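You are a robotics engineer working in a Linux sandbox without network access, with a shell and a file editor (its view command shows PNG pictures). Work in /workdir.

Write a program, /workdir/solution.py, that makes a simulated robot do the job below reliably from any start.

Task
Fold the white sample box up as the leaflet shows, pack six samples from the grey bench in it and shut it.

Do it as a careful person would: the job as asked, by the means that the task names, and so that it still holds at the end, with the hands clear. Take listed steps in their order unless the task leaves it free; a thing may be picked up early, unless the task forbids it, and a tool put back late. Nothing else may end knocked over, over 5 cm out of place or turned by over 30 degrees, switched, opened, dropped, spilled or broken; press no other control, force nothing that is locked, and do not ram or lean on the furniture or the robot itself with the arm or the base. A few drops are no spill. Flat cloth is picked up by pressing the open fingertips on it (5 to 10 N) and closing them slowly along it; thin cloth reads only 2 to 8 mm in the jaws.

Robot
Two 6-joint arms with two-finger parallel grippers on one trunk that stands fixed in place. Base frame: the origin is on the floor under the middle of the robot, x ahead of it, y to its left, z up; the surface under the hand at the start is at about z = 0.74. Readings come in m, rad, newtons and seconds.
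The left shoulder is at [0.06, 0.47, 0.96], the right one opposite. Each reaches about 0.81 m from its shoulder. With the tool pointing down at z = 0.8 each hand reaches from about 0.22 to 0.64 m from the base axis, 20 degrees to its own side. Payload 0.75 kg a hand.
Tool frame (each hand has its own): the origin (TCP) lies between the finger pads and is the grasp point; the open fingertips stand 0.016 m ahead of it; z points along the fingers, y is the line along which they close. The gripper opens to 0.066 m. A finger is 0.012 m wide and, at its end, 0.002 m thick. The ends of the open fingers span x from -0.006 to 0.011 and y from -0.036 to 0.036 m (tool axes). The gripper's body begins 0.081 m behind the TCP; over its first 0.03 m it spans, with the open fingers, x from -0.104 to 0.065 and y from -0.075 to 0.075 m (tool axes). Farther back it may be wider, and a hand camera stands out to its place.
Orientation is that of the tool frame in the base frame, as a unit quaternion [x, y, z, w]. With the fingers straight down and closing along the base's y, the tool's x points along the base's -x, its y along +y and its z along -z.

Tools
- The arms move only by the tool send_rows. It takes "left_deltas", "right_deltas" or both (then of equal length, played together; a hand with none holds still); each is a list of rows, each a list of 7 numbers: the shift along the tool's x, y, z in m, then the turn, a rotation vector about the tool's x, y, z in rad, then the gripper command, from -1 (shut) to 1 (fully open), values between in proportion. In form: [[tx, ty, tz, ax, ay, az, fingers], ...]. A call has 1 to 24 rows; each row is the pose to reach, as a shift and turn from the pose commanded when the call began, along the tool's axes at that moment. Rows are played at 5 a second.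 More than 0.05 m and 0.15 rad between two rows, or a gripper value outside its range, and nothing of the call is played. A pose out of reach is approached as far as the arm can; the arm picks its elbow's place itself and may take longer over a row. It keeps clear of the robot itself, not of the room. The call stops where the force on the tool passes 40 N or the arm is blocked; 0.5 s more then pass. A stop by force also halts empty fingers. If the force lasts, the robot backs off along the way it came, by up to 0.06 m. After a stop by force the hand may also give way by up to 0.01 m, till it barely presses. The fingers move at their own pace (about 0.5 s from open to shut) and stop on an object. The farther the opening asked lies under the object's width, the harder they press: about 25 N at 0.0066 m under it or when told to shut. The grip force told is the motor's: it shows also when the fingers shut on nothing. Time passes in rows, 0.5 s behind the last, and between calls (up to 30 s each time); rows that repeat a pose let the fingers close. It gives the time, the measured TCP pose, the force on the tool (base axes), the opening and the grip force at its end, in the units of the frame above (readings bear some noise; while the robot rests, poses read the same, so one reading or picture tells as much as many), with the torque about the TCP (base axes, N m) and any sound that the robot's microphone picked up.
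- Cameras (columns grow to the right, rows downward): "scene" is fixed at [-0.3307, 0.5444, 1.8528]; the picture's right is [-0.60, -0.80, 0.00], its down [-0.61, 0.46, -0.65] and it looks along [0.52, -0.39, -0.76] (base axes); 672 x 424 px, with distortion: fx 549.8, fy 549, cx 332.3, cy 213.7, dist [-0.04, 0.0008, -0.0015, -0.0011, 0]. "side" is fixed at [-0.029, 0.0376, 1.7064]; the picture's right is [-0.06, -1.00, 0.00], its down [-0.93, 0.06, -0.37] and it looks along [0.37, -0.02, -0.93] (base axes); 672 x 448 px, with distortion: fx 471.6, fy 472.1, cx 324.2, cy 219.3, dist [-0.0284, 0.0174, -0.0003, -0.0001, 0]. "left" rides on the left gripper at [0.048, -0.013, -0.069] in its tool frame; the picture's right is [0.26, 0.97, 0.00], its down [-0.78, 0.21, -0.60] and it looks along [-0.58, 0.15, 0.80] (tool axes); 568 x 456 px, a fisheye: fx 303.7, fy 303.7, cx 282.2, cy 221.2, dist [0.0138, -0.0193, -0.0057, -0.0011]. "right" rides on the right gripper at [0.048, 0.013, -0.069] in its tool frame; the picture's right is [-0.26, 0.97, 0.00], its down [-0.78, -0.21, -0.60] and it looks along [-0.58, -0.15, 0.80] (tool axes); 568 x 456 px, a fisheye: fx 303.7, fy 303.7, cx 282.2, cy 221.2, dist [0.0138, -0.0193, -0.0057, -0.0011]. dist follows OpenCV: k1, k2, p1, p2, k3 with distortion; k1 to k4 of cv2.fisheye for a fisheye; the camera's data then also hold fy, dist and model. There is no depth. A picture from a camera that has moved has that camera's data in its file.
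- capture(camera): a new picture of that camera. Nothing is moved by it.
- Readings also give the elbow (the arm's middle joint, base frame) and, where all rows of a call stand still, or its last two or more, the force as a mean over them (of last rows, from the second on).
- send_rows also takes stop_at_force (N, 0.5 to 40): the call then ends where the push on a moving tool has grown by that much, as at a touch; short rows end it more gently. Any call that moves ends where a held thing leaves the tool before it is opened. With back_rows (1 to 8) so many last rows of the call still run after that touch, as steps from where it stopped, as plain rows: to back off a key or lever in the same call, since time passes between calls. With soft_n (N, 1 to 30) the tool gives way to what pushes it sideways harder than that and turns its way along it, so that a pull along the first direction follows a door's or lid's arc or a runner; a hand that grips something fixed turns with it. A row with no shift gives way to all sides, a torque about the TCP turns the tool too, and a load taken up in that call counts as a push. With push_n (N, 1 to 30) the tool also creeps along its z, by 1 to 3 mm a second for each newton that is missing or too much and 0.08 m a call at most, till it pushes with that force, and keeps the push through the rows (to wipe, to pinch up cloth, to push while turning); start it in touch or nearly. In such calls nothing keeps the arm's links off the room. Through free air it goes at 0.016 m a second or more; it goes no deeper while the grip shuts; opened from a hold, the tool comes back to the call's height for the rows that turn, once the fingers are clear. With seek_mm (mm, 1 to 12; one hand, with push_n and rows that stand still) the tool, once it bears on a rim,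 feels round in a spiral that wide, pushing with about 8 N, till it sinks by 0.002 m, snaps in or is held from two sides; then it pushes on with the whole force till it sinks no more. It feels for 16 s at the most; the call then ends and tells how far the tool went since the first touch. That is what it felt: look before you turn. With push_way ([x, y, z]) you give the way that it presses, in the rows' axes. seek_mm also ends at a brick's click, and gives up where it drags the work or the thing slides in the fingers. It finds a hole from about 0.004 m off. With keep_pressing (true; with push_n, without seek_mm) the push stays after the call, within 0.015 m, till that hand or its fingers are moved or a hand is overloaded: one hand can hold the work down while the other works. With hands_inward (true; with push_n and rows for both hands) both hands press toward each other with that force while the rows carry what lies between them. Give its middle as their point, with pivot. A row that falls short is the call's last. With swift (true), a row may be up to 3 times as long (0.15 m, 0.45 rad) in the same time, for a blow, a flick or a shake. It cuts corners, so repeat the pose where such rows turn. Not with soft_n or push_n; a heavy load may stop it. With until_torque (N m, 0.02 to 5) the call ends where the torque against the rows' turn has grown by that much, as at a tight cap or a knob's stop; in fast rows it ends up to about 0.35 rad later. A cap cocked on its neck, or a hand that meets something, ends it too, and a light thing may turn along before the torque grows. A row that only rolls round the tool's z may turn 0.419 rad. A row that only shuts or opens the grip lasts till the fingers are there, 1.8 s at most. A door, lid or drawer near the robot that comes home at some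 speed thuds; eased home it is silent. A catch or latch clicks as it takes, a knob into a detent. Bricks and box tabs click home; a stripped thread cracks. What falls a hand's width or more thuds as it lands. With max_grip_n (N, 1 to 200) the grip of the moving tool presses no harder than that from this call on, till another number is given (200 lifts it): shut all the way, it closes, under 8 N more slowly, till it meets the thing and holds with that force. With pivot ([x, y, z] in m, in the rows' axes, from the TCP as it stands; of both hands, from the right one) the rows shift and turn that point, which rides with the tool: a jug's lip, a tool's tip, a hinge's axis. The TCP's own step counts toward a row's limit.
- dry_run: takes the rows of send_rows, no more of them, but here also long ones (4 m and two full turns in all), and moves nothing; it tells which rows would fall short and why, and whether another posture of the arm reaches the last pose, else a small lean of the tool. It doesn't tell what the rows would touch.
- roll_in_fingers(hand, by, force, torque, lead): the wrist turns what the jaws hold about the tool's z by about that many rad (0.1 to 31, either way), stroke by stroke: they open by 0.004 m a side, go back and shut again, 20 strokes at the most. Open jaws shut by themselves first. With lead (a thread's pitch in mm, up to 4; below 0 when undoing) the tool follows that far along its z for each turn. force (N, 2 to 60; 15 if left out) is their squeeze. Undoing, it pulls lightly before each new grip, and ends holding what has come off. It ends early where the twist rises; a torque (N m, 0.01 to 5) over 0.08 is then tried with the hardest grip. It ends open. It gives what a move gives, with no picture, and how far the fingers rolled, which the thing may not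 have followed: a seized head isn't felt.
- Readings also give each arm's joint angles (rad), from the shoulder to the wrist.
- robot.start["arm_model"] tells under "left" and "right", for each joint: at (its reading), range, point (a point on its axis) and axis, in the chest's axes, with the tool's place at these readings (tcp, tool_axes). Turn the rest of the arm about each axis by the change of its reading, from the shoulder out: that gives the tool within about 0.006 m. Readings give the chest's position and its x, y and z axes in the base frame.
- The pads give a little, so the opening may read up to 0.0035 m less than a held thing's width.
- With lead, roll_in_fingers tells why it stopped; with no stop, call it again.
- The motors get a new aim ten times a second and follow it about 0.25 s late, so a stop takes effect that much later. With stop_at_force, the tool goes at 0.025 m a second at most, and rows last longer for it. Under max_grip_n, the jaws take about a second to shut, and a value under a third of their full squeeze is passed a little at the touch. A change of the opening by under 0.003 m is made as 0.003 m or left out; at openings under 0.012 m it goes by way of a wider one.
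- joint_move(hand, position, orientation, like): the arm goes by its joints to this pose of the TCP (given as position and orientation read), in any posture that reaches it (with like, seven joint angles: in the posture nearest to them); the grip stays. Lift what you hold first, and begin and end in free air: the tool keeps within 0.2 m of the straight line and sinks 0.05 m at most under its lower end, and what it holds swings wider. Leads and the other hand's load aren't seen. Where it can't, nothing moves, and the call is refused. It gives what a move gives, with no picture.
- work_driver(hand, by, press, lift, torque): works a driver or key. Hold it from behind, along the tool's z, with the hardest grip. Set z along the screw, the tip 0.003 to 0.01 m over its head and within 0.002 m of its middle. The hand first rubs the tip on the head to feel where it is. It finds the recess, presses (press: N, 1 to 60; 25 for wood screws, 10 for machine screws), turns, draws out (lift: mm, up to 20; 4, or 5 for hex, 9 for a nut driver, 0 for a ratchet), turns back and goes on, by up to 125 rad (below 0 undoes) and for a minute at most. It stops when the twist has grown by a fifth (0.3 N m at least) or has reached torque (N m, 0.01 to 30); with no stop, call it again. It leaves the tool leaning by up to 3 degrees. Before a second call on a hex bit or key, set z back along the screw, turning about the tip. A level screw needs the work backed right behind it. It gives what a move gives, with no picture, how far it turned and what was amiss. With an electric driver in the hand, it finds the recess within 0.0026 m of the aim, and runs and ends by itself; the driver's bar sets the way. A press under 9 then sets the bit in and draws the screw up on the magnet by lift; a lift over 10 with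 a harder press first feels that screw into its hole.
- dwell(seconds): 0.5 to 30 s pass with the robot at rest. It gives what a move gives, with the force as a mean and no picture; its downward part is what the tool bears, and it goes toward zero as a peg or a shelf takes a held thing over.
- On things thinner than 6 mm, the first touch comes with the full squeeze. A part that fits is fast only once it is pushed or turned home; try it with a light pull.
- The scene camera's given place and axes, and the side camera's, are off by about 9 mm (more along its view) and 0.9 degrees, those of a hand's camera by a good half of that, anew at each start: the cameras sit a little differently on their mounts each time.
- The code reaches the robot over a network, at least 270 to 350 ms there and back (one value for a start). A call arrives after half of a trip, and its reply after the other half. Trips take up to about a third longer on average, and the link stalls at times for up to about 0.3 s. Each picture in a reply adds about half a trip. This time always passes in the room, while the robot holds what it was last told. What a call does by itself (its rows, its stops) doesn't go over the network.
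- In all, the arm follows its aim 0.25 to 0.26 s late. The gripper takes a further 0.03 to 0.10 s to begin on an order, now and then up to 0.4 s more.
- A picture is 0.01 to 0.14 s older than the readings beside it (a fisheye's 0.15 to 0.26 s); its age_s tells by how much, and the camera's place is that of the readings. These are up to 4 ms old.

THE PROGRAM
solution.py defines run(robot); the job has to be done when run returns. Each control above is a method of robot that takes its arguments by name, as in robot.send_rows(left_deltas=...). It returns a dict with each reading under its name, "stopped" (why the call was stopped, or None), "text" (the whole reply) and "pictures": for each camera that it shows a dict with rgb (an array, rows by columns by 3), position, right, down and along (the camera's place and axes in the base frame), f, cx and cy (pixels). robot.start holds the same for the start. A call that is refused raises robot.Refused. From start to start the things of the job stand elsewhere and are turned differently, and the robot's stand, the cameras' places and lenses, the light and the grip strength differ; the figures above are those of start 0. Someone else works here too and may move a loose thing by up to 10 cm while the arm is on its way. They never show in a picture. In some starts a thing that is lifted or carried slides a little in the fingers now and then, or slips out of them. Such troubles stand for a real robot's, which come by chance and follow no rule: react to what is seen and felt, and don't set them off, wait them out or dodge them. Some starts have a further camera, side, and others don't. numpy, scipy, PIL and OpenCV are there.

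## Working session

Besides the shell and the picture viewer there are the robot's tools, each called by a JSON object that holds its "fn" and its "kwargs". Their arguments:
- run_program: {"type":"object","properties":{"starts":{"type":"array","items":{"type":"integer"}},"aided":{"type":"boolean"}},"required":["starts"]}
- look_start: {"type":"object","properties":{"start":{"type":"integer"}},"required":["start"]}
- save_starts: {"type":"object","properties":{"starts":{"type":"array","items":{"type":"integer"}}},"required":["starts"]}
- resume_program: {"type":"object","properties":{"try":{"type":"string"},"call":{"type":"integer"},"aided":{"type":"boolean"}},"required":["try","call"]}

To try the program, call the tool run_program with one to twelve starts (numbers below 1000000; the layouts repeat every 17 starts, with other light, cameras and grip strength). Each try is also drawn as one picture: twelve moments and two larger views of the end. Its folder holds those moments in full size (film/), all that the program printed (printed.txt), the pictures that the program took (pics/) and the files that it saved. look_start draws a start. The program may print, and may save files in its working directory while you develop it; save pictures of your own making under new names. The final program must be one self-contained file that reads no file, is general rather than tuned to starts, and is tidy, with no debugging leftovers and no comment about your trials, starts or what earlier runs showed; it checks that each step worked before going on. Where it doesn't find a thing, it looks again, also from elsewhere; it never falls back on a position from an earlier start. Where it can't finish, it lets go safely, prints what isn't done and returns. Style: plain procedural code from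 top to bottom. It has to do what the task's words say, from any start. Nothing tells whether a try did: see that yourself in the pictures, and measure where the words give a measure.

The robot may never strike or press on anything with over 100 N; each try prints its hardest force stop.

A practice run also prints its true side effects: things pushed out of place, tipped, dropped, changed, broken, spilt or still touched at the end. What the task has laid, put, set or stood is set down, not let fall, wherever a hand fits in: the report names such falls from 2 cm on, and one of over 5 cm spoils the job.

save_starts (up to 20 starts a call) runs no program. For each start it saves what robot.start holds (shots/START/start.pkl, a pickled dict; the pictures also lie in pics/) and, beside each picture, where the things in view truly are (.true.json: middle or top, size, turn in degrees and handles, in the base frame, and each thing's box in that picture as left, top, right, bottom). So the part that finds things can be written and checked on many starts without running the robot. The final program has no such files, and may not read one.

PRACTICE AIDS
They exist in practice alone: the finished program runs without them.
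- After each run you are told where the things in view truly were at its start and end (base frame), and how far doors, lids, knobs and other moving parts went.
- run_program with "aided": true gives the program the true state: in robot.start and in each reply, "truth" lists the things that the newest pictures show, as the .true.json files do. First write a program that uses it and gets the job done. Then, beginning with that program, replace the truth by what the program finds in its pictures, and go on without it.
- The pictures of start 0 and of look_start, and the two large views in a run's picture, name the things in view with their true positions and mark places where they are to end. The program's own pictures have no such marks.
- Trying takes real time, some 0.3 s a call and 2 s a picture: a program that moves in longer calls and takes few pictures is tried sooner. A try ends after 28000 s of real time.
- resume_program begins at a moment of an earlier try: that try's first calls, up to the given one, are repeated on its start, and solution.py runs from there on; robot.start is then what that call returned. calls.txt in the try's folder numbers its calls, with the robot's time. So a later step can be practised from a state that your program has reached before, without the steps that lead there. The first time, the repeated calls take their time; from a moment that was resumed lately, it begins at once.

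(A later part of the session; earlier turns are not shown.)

{"fn": "resume_program", "kwargs": {"try": "017_start7", "call": 74, "aided": true}}

```text
start 7: the program ran to its end; ended at 296 s after 58 calls; force stops 1, the hardest at 46 N; side effects: none; picture: runs/019_start7/film.png
truly, at the start (base frame, m): white sample box middle [0.389, 0.145, 0.741], turned 8.0 degrees; sample middle [0.488, -0.149, 0.749], turned -88.0 degrees; white sample box inside top [0.389, 0.146, 0.743], turned 8.0 degrees; sample middle [0.519, -0.224, 0.749], turned -82.0 degrees; sample middle [0.422, -0.239, 0.749], turned -78.0 degrees; sample middle [0.321, -0.248, 0.749], turned -67.0 degrees; sample middle [0.405, -0.112, 0.749], turned -96.0 degrees; sample middle [0.318, -0.102, 0.749], turned -119.0 degrees; white sample box front wall middle [0.403, 0.041, 0.741], turned to -0.0 degrees (shut 90.0, open 0.0); white sample box left front ear middle [0.285, 0.023, 0.741], turned to -0.0 degrees (shut 90.0, open 0.0); white sample box wall top middle [0.406, 0.016, 0.741], turned to -0.0 degrees (shut 90.0, open 0.0); white sample box inner wall middle [0.41, -0.01, 0.741], turned to 0.0 degrees (shut 90.0, open 0.0); white sample box left side middle [0.271, 0.129, 0.741], turned to 0.0 degrees (shut 90.0, open 0.0); white sample box right front ear middle [0.521, 0.054, 0.741], turned to -0.0 degrees (shut 90.0, open 0.0); white sample box back wall middle [0.375, 0.248, 0.741], turned to -0.0 degrees (shut 90.0, open 0.0); white sample box right side middle [0.507, 0.16, 0.741], turned to 0.0 degrees (shut 90.0, open 0.0)
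truly, at the end (base frame, m): white sample box middle [0.41, 0.107, 0.742], turned 3.0 degrees; sample middle [0.591, -0.37, 0.749], turned -179.0 degrees; white sample box inside top [0.41, 0.108, 0.743], turned 3.0 degrees; sample middle [0.511, -0.37, 0.749], turned 179.0 degrees; sample middle [0.43, -0.371, 0.749], turned -177.0 degrees; sample middle [0.349, -0.372, 0.749], turned -178.0 degrees; sample middle [0.59, -0.294, 0.749], turned 179.0 degrees; sample middle [0.509, -0.294, 0.749], turned -179.0 degrees; white sample box left lid wing middle [0.292, 0.308, 0.742], turned to 0.2 degrees (shut 90.0, open 0.0); white sample box lid middle [0.401, 0.31, 0.741], turned to 0.1 degrees (shut 90.0, open 0.0); white sample box left back ear middle [0.287, 0.205, 0.745], turned to 0.1 degrees (shut 90.0, open 0.0); white sample box lid flap middle [0.397, 0.404, 0.742], turned to 0.1 degrees (shut 90.0, open 0.0); white sample box back wall middle [0.406, 0.211, 0.742], turned to -0.1 degrees (shut 90.0, open 0.0); white sample box right lid wing middle [0.51, 0.317, 0.742], turned to 0.0 degrees (shut 90.0, open 0.0); white sample box left side middle [0.292, 0.101, 0.745], turned to 8.8 degrees (shut 90.0, open 0.0); white sample box right back ear middle [0.524, 0.215, 0.742], turned to 0.1 degrees (shut 90.0, open 0.0)
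truly, parts that move: white sample box front wall turns from 90 (shut) to 0 (open) degrees: -0 at the start, -0 to 0.2 on the way, 0.2 at the end; white sample box left front ear turns from 90 (shut) to 0 (open) degrees: -0 at the start, -0 to -0 on the way, 0 at the end; white sample box wall top turns from 90 (shut) to 0 (open) degrees: -0 at the start, -0 to -0 on the way, -0 at the end; white sample box inner wall turns from 90 (shut) to 0 (open) degrees: 0 at the start, 0 to 0 on the way, 0 at the end; white sample box left side turns from 90 (shut) to 0 (open) degrees: 0 at the start, 0 to 27.1 on the way, 8.8 at the end; white sample box right front ear turns from 90 (shut) to 0 (open) degrees: -0 at the start, -0 to 0.1 on the way, 0.1 at the end; white sample box back wall turns from 90 (shut) to 0 (open) degrees: -0 at the start, -0.1 to -0 on the way, -0.1 at the end; white sample box right side turns from 90 (shut) to 0 (open) degrees: 0 at the start, 0 to 11.4 on the way, 0.1 at the end
right side 30 20 0
   look left err 2,-5,-0.2 
  edge   th=0.0 outer 46.4,-0.3 inner -12.6,2.6 w59.1 g0.9 F 4,1 [0.408, 0.103]
  sq     th=0.1 outer 45.1,0.4 inner -11.9,2.8 w57.0 g19.5 F -7,33 [0.408, 0.103]
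  6      th=6.2 outer 44.7,4.8 inner -12.1,2.7 w56.8 g18.7 F 9,22 [0.408, 0.103]
  12     th=11.4 outer 44.2,8.7 inner -12.1,2.7 w56.6 g16.9 F 10,21 [0.408, 0.103]
  18     th=0.0 outer 8.5,4.4 inner -2.9,2.6 w11.5 g0.3 F -5,22 [0.411, 0.103]
  rest   th=0.1 outer 43.5,52.0 inner -15.9,41.4 w60.3 g0.0 F 0,-5 [0.401, 0.105]
left side 27 16 0
   look left err 2,-3,-0.2 
  edge   th=0.0 outer 46.4,-0.9 inner -12.6,2.0 w59.1 g0.1 F 5,10 [0.4, 0.105]
  sq     th=-0.0 outer 44.7,-1.1 inner -12.5,1.9 w57.3 g16.1 F -3,28 [0.4, 0.105]
  6      th=5.9 outer 44.7,3.5 inner -12.3,2.0 w57.0 g15.3 F 3,24 [0.4, 0.105]
  12     th=11.4 outer 44.3,7.5 inner -12.2,1.9 w56.8 g14.8 F 4,24 [0.4, 0.105]
  18     th=17.2 outer 42.8,12.4 inner -12.7,2.3 w56.4 g15.8 F 5,25 [0.4, 0.105]
  24     th=22.2 outer 41.6,16.0 inner -12.6,2.1 w55.9 g14.6 F 6,26 [0.4, 0.105]
  30     th=26.3 outer 40.1,19.0 inner -6.3,2.5 w49.2 g11.6 F 6,27 [0.4, 0.105]
  36     th=27.1 outer 40.1,19.7 inner 1.6,2.7 w42.1 g16.1 F 11,27 [0.4, 0.105]
  rest   th=8.8 outer 39.6,66.8 inner -15.5,42.2 w60.3 g0.2 F 2,-5 [0.406, 0.105]
right lid wing 20 12 0
   look left err 1,-4,-0.5 
  edge   th=0.0 outer 36.3,-1.2 inner -23.4,1.6 w59.8 g0.8 F 10,1 [0.405, 0.105]
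  sq     th=0.0 outer 36.1,-1.1 inner -23.0,1.7 w59.1 g10.0 F -2,19 [0.405, 0.105]
  6      th=5.5 outer 35.6,2.5 inner -23.1,1.7 w58.7 g9.6 F 9,11 [0.405, 0.105]
  12     th=11.7 outer 35.1,6.3 inner -22.9,1.6 w58.2 g9.8 F 7,9 [0.405, 0.105]
  18     th=0.0 outer 18.6,6.4 inner -22.5,1.6 w41.4 g1.2 F -2,16 [0.406, 0.105]
  rest   th=0.0 outer 33.7,48.5 inner -25.6,40.4 w59.8 g0.0 F -2,-5 [0.405, 0.105]
left lid wing 30 25 0
   look left err 2,-4,-1.5 
  edge   th=-0.1 outer 39.0,1.4 inner -20.7,4.1 w59.8 g1.3 F 7,20 [0.405, 0.106]
   ## stopped in row 3 (left hand): the force on the tool passed its limit at 46 N (the readings are from after the stop); the commanded pose is now the measured one
  sq     th=-0.1 outer 38.1,1.4 inner -7.9,2.7 w46.0 g0.5 F 1,3 [0.406, 0.106]
  6      th=0.0 outer 15.8,1.9 inner 5.2,1.6 w10.6 g0.7 F 2,18 [0.406, 0.107]
  rest   th=0.2 outer 33.8,44.8 inner -26.0,45.0 w59.8 g0.1 F 1,-5 [0.41, 0.107]
```

```bash
cd /workdir; ls; wc -l src/*.py; cat build.sh res.py
```

```text
__pycache__
ba.py
build.sh
dev.py
errm.py
errm2.py
exp.py
fing.py
flat.py
kin.py
lg.py
mont.py
mot0.py
off.py
pics
res.py
runs
shots
solution.py
src
start0
t_cal.py
t_find.py
t_fric.py
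t_kp.py
t_kp2.py
tmp
top.py
  212 src/a_geom.py
  215 src/b_see.py
   73 src/bb_find.py
  176 src/c_move.py
  295 src/d_job.py
  131 src/x_dev.py
 1102 total
#!/bin/bash
cd /workdir; cat src/[a-w]*_*.py src/x_dev.py ${1:-exp.py} > solution.py; python3 -m py_compile solution.py
# python3 res.py RUN START LABEL : build solution.py that resumes from that checkpoint
import sys,glob,pickle,base64,zlib,subprocess
subprocess.run(['./build.sh']+sys.argv[4:])
d=glob.glob(f'runs/{int(sys.argv[1]):03d}_start{sys.argv[2]}')[0]
c=pickle.load(open(d+'/ckpt.pkl','rb'))[sys.argv[3]]
st=pickle.loads(c[1]); st['reply']={k:v for k,v in st['reply'].items() if k!='pictures'}
c=(c[0],pickle.dumps(st),c[2])
open('solution.py','a').write(f'\n\nRESUME = "{base64.b64encode(zlib.compress(pickle.dumps(c))).decode()}"\nFROM = "{sys.argv[3]}"\n')
print('try',d[5:],'call',c[0])
```

```bash
cd /workdir; cat src/a_geom.py src/c_move.py
```

```text
"""Fold the sample box as its leaflet shows, pack the six samples in it and shut it."""
import cv2
import numpy as np
from scipy import ndimage
from scipy.spatial.transform import Rotation

HANDS = ("left", "right")
BENCH = 0.74
CARD = 0.003
MM = 0.001
X, Y, Z = np.eye(3)
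S = {}


class Stuck(Exception):
    """A step that could not be finished."""


# ---------------------------------------------------------------- frames

def turn(axis, degrees):
    return Rotation.from_rotvec(np.radians(degrees) * np.asarray(axis, float)).as_matrix()


def frame(R=np.eye(3), p=(0, 0, 0)):
    T = np.eye(4)
    T[:3, :3], T[:3, 3] = R, p
    return T


def inv(T):
    return frame(T[:3, :3].T, -T[:3, :3].T @ T[:3, 3])


def put(T, points):
    return np.asarray(points, float) @ T[:3, :3].T + T[:3, 3]


def unit(v):
    return np.asarray(v, float) / (np.linalg.norm(v, axis=-1, keepdims=True) + 1e-12)


def spin(v):
    return cv2.Rodrigues(np.array(v, float))[0]


def rotvec(R):
    return Rotation.from_matrix(R).as_rotvec()


def small(e):
    """The frame of a rotation vector and a shift."""
    return frame(spin(e[:3]), e[3:])


def about(point, axis, degrees):
    R = turn(axis, degrees)
    return frame(R, point - R @ point)


def shifted(T, by):
    return frame(T[:3, :3], T[:3, 3] + by)


def blend(A, B, t):
    return frame(A[:3, :3] @ spin(t * rotvec(A[:3, :3].T @ B[:3, :3])), A[:3, 3] * (1 - t) + B[:3, 3] * t)


def twists(T):
    """The six motions of a frame about and along its own axes, as columns (turn, speed at the origin)."""
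    axes = T[:3, :3].T
    return np.r_[np.c_[axes, np.cross(T[:3, 3], axes)], np.c_[0 * axes, axes]].T


# ---------------------------------------------------------------- arms

SIGN = {"left": np.array([-1, 1, 1, -1, 1, -1.0]), "right": np.ones(6)}
SHOULDER = {"left": np.array([0.06, 0.47, 0.96]), "right": np.array([0.06, -0.47, 0.96])}
LOW = np.array([-3.05, -1.81, 0.2, -3.05, -1.83, -3.05])
HIGH = np.array([3.05, 1.22, 3.1, 3.05, 2.19, 3.05])
FLANGE = frame([[0, 0, 1], [0, 1, 0], [-1, 0, 0]], [0.1998, 0, 0])
AXES = (Z, Y, Y, X, Y, X)
LINKS = (np.eye(4), frame(turn(Y, -90), [0.06, 0, 0.3]), frame(p=[0.3, 0, 0]), np.eye(4), np.eye(4), FLANGE)
GIVE = np.array([0.012, 0.0038, 0.0044, 0.03, 0.02, 0.05])
TIP = np.array([0.0035, 0, 0.016])
JAW = 0.066


def chain(hand, q, errors=np.zeros(42)):
    """The frames before each joint and that of the tool; each carries six small errors."""
    T, frames = frame(p=SHOULDER[hand]), []
    for j, angle in enumerate(q * SIGN[hand]):
        T = T @ small(errors[6 * j:6 * j + 6])
        frames.append(T)
        T = T @ frame(spin(AXES[j] * angle)) @ LINKS[j]
    return frames + [T @ small(errors[36:42])]


def joints_for(hand, T, like=None):
    """Joint angles for a tool pose (the nearest stretch if out of reach); the wrist is turned as in `like`."""
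    R = T[:3, :3] @ FLANGE[:3, :3].T
    w = T[:3, 3] - R[:, 0] * FLANGE[0, 3] - SHOULDER[hand]
    upper, crook = np.hypot(0.06, 0.3), np.arctan2(0.06, 0.3)
    d = np.clip(np.linalg.norm(w), 0.02, upper + 0.29999)
    waist = np.arctan2(w[1], w[0])
    lift = np.arctan2(np.hypot(w[0], w[1]), w[2]) - np.arccos((upper ** 2 + d * d - 0.09) / (2 * upper * d)) - crook
    elbow = np.pi - np.arccos((upper ** 2 + 0.09 - d * d) / (0.6 * upper)) + crook
    M = (spin(Z * waist) @ spin(Y * (lift + elbow - np.pi / 2))).T @ R
    roll, pitch, twist = np.arctan2(M[1, 0], -M[2, 0]), np.arccos(np.clip(M[0, 0], -1, 1)), np.arctan2(M[0, 1], M[0, 2])
    q = np.array([waist, lift, elbow, roll, pitch, twist]) * SIGN[hand]
    flipped = q - np.pi * np.sign(q) * [0, 0, 0, 1, 0, 1] - 2 * q * [0, 0, 0, 0, 1, 0]
    return q if like is None or abs(q - like).sum() <= abs(flipped - like).sum() else flipped


def slack(q):
    """How far the joints are from their nearest limit, in rad."""
    return min((q - LOW).min(), (HIGH - q).min())


# ---------------------------------------------------------------- the box (mm, as it lies flat)

def mirrored(points):
    return [(-x, y) for x, y in points[::-1]]


def symmetric(points):
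    return points + mirrored(points)


SIDE = [(96.5, -78.5), (141.4, -78.5), (141.4, 78.5), (96.5, 78.5)]
FRONT_EAR = [(99.5, -135.6), (130.1, -135.6), (139.5, -117.1), (139.5, -78.5), (99.5, -78.5)]
BACK_EAR = [(99.5, 78.5), (139.4, 78.5), (139.4, 111), (129.3, 130.8), (99.5, 130.8)]
WING = [(92.5, 133.9), (100.3, 136.7), (109.4, 143.6), (118.4, 155.4), (128.7, 174.6), (128.7, 258.4), (92.5, 272.5)]
# name: parent, a point of the crease, its axis, the outline
PANELS = {
    "base": (None, (0, 0), Z, symmetric([(96.5, -81.5), (96.5, 81.5)])),
    "left side": ("base", (-96.5, 0), Y, mirrored(SIDE)),
    "right side": ("base", (96.5, 0), -Y, SIDE),
    "left front ear": ("left side", (0, -78.5), -X, mirrored(FRONT_EAR)),
    "right front ear": ("right side", (0, -78.5), -X, FRONT_EAR),
    "left back ear": ("left side", (0, 78.5), X, mirrored(BACK_EAR)),
    "right back ear": ("right side", (0, 78.5), X, BACK_EAR),
    "front wall": ("base", (0, -81.5), -X, symmetric([(97.5, -126.5), (97.5, -81.5)])),
    "wall top": ("front wall", (0, -126.5), -X, symmetric([(94, -133.5), (94, -126.5)])),
    "inner wall": ("wall top", (0, -133.5), -X, symmetric([(90.8, -175.5), (93.6, -133.5)])),
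    "back wall": ("base", (0, 81.5), X, symmetric([(96.5, 81.5), (96.5, 126.5)])),
    "lid": ("back wall", (0, 126.5), X, symmetric([(92.5, 126.5), (92.5, 279.5)])),
    "left lid wing": ("lid", (-92.5, 0), Y, mirrored(WING)),
    "right lid wing": ("lid", (92.5, 0), -Y, WING),
    "lid flap": ("lid", (0, 279.5), X, symmetric([(87, 279.5), (75.4, 315.6)])),
}
NAMES = list(PANELS)
FOLDS = NAMES[1:]


def crease(name):
    """A point of the crease and its axis, in the flat blank."""
    _, (x, y), axis, _ = PANELS[name]
    return np.array([x * MM, y * MM, CARD / 2]), axis


def panel_frames(base, angles):
    """Where each panel has carried the flat blank's frame; angles in degrees by name."""
    frames = {"base": base}
    for name in FOLDS:
        frames[name] = frames[PANELS[name][0]] @ about(*crease(name), angles[name])
    return frames


def hangs_on(name, fold):
    return name is not None and (name == fold or hangs_on(PANELS[name][0], fold))


def rim_points():
    """Points along every panel's outline: panel, place, outward normal, and whether they lie on a crease."""
    rows = []
    for index, name in enumerate(NAMES):
        corners = np.array(PANELS[name][3]) * MM
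        creases = [crease(n) for n in FOLDS if name in (n, PANELS[n][0])]
        for a, b in zip(corners, np.roll(corners, -1, 0)):
            length = np.linalg.norm(b - a)
            way = (b - a) / length
            for s in np.linspace(0.0025, length - 0.0025, int(length / 0.005)) if length > 0.008 else []:
                p = np.r_[a + way * s, CARD / 2]
                joined = any(np.linalg.norm(np.cross(p - c, axis)) < 1e-4 for c, axis in creases)
                if name == "inner wall" and p[1] < -0.175:
                    if min(abs(abs(p[0]) - 0.0345), abs(abs(p[0]) - 0.0705)) < 0.003:
                        continue
                    p[1] -= CARD * (0.0345 < abs(p[0]) < 0.0705)
                rows.append([index, *p, way[1], -way[0], 0, joined])
    rows = np.array(rows)
    return rows[:, 0].astype(int), rows[:, 1:4], rows[:, 4:7], rows[:, 7] > 0


RIM_PANEL, RIM_PLACE, RIM_NORMAL, RIM_CREASE = rim_points()
CARRIES = np.array([[hangs_on(name, fold) for fold in FOLDS] for name in NAMES])


def first_hit(frames, eye, ways, skip=None):
    """For rays from the eye: the distance to the first panel met (inf if none) and its index."""
    best, which = np.full(len(ways), np.inf), np.full(len(ways), -1)
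    for index, name in enumerate(NAMES):
        T = frames[name]
        o, d = put(inv(T), eye), ways @ T[:3, :3]
        t = (CARD / 2 - o[2]) / (d[:, 2] + 1e-12)
        at = o[:2] + t[:, None] * d[:, :2]
        corners = np.array(PANELS[name][3]) * MM
        edges = np.roll(corners, -1, 0) - corners
        inside = ((at[:, None, 1] - corners[:, 1]) * edges[:, 0] >= (at[:, None, 0] - corners[:, 0]) * edges[:, 1]).all(1)
        nearer = inside & (t > 0) & (t < best) & (skip != index)
        best[nearer], which[nearer] = t[nearer], index
    return best, which


# ---------------------------------------------------------------- moving

def joint_lags(hand, q):
    """How far each joint sags under the arm's weight, and how far its friction holds it back, in rad."""
    frames = chain(hand, q)
    points = np.array([frames[1][:3, 3], frames[2][:3, 3], frames[4][:3, 3], put(frames[6], [-0.015, 0, -0.1])])
    weights = np.array([4.0, 6.1, 6.9, 6.1])
    load = np.zeros(6)
    for j, first in ((1, 0), (2, 1), (3, 3), (4, 3)):
        load[j] = np.cross(weights[first:] @ (points[first:] - frames[j][:3, 3]), -Z) @ frames[j][:3, :3] @ AXES[j] * SIGN[hand][j]
    return load * [0, 0.0026, 0.0025, 0.012, 0.012, 0], [0.0035, 0.003, 0.004, 0.002, 0.002, 0.005] + abs(load) * [0, 0.0013, 0.0013, 0, 0, 0]


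def note(reply):
    S["reply"] = reply
    for hand in HANDS:
        q = np.delete(reply[hand + "_joint angles"], 2)
        S["q"][hand] = joints_for(hand, frame(chain(hand, q)[-1][:3, :3], reply[hand + "_position"] + S["tcp_fix"][hand] @ chain(hand, q)[-1][:3, :3].T), q)
    return reply


def begin(robot):
    start = robot.start
    S.update(robot=robot, q={}, aim={}, goal={}, drag={}, strain={}, mount={}, tcp_fix={}, opening={})
    begin_estimate()
    for hand in HANDS:
        model = start["arm_model"][hand]
        q = np.delete(model["at"], 2)
        T = chain(hand, q)[-1]
        S["mount"][hand] = inv(T) @ given_pose(start["pictures"][hand])
        S["tcp_fix"][hand] = (T[:3, 3] - model["tcp"] - start["chest position"]) @ T[:3, :3]
        S["q"][hand], S["goal"][hand], S["opening"][hand] = q, q, JAW
        S["drag"][hand] = S["strain"][hand] = np.zeros(6)
    S["reply"] = start


def solve(hand, T, like):
    """The joint readings at which the tool truly is at T."""
    q = joints_for(hand, T, like)
    for _ in range(3):
        q = joints_for(hand, T @ inv(true_tool(hand, q)) @ chain(hand, q)[-1], q)
    return q


def where(hand):
    return true_tool(hand, S["q"][hand])


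def meant(hand):
    return true_tool(hand, S["goal"][hand])


def told(hand, q):
    """The pose to command for joint angles q."""
    return chain(hand, q)[-1] @ frame(p=-S["tcp_fix"][hand])


def swing(hand, T):
    """Go to T by the joints, through free air."""
    q = solve(hand, T, S["goal"][hand])
    aim = told(hand, q)
    note(S["robot"].joint_move(hand=hand, position=aim[:3, 3].tolist(), like=np.insert(q, 2, 0).tolist(),
                               orientation=Rotation.from_matrix(aim[:3, :3]).as_quat().tolist()))
    S["aim"][hand], S["goal"][hand], S["drag"][hand], S["strain"][hand] = aim, q, np.zeros(6), np.zeros(6)


def between(A, B, step=0.025, degrees=6):
    count = int(max(np.linalg.norm(B[:3, 3] - A[:3, 3]) / step, np.degrees(np.linalg.norm(rotvec(A[:3, :3].T @ B[:3, :3]))) / degrees)) + 1
    return [blend(A, B, (k + 1) / count) for k in range(count)]


def row(T, opening=None, force=None, at=None):
    """One row: the tool's true pose, the jaws' opening, and a force that the hand is to exert at a point."""
    return T, opening, np.zeros(6) if force is None else np.r_[np.cross(put(T, TIP) if at is None else at, force), force]


def command(hand, T, opening, wrench):
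    """The pose and grip to command for a row. It leads the joints' sag and friction, and the force asked for."""
    q = solve(hand, T, S["goal"][hand])
    strain = GIVE * SIGN[hand] * [wrench @ twists(F)[:, :3] @ axis for F, axis in zip(chain(hand, q), AXES)]
    S["drag"][hand] = np.clip(S["drag"][hand] + (q + strain - S["goal"][hand] - S["strain"][hand]) / 0.002, -1, 1)
    S["goal"][hand], S["strain"][hand] = q, strain
    S["opening"][hand] = S["opening"][hand] if opening is None else opening
    sag, friction = joint_lags(hand, q)
    return told(hand, q + strain - sag + 0.9 * friction * S["drag"][hand]), np.clip(2 * S["opening"][hand] / JAW - 1, -1, 1)


def play(paths, **options):
    """Play rows, {hand: [row, ...]}. False if the robot stopped short."""
    steps, last = [], dict(S["aim"])
    for k in range(max(len(path) for path in paths.values())):
        aims = {hand: command(hand, *path[min(k, len(path) - 1)]) for hand, path in paths.items()}
        parts = max(len(between(last[hand], aim, 0.048, 8.4)) for hand, (aim, _) in aims.items())
        steps += [{hand: (blend(last[hand], aim, (i + 1) / parts), grip) for hand, (aim, grip) in aims.items()} for i in range(parts)]
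        last = {hand: aim for hand, (aim, _) in aims.items()}
    for first in range(0, len(steps), 24):
        rows = {}
        for hand in paths:
            deltas = [(inv(S["aim"][hand]) @ step[hand][0], step[hand][1]) for step in steps[first:first + 24]]
            rows[hand + "_deltas"] = [[*D[:3, 3].tolist(), *rotvec(D[:3, :3]).tolist(), float(grip)] for D, grip in deltas]
            S["aim"][hand] = steps[first:first + 24][-1][hand][0]
        reply = note(S["robot"].send_rows(**rows, **options))
        if reply["stopped"] or any("out of reach" in key for key in reply):
            for hand in paths:
                S["aim"][hand], S["goal"][hand], S["strain"][hand] = told(hand, S["q"][hand]), S["q"][hand], np.zeros(6)
            return False
    return True


def move(hand, T, opening=None, step=0.025, **options):
    return play({hand: [row(pose, opening) for pose in between(meant(hand), T, step)]}, **options)


def settle(hand, T, within=0.0008, tries=3):
    """Bring the fingertips to T against the joints' friction."""
    for _ in range(tries):
        if np.linalg.norm(put(where(hand), TIP) - put(T, TIP)) < within:
            break
        q = solve(hand, T, S["goal"][hand])
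        miss = q - S["q"][hand]
        sag, friction = joint_lags(hand, q)
        lead = joints_for(hand, S["aim"][hand] @ frame(p=S["tcp_fix"][hand]), q) - S["q"][hand] + sag
        way = np.sign(miss) * (abs(miss) > 0.0008)
        lead = np.where(way == 0, lead, way * np.maximum(lead * way, 0.8 * friction))
        aim = told(hand, q - sag + lead)
        delta = inv(S["aim"][hand]) @ aim
        row = np.r_[delta[:3, 3], rotvec(delta[:3, :3]), np.clip(2 * S["opening"][hand] / JAW - 1, -1, 1)].tolist()
        S["aim"][hand], S["goal"][hand], S["drag"][hand] = aim, q, np.clip(lead / friction, -1, 1)
        note(S["robot"].send_rows(**{hand + "_deltas": [row, row]}))


def picture(name):
    return prepare(name, S["robot"].capture(camera=name)["pictures"][name])


def pose_at(point, along, closing):
    """The tool pose with the middle of its fingertips at a point, its fingers and its jaws in these directions."""
    z = unit(along)
    y = unit(np.asarray(closing, float) - z * np.dot(closing, z))
    R = np.array([np.cross(y, z), y, z]).T
    return frame(R, point - R @ TIP)


def view_pose(hand, target, distance, along, closing):
    """The tool pose whose camera has the target a little above the middle of its picture."""
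    R = pose_at(target, along, closing)[:3, :3]
    return frame(R, target - R @ (S["mount"][hand][:3, 3] + distance * unit(S["mount"][hand][:3, :3] @ [0, -0.25, 1])))


def finger_at(point, along, closing, opening):
    """The tool pose with the inner edge of one fingertip at a point; the other finger lies toward `closing`."""
    T = pose_at(point, along, closing)
    return shifted(T, T[:3, 1] * opening / 2)


def flipped(T, stalk):
    """The same grip, turned so that the side with the long camera stalk faces that way."""
    if T[:3, 0] @ stalk <= 0:
        return T
    return pose_at(put(T, TIP), T[:3, 2], -T[:3, 1])


def travel(hand, T, opening=None, height=0.09):
    """Up, across by the joints with the fingertips at least this high, and down to T."""
    start = meant(hand)
    up, over = (shifted(P, Z * max(0, BENCH + height - put(P, TIP)[2])) for P in (start, T))
    a, b = solve(hand, up, S["goal"][hand]), solve(hand, over, None)
    across = [true_tool(hand, q) for q in np.linspace(a, b, 13)]
    count = max(len(between(P, Q, 0.04 / 12, 7.5 / 12)) for P, Q in zip(across, across[1:]))
    across = [true_tool(hand, q) for q in np.linspace(a, b, count + 1)[1:]]
    across = [shifted(P, Z * max(0, BENCH + height - put(P, TIP)[2])) for P in across]
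    rows = [row(P) for P in between(start, up, 0.02)] + [row(P, opening) for P in across + between(over, T, 0.02)]
    if not play({hand: rows}):
        raise Stuck(f"the {hand} hand was stopped on its way")
```

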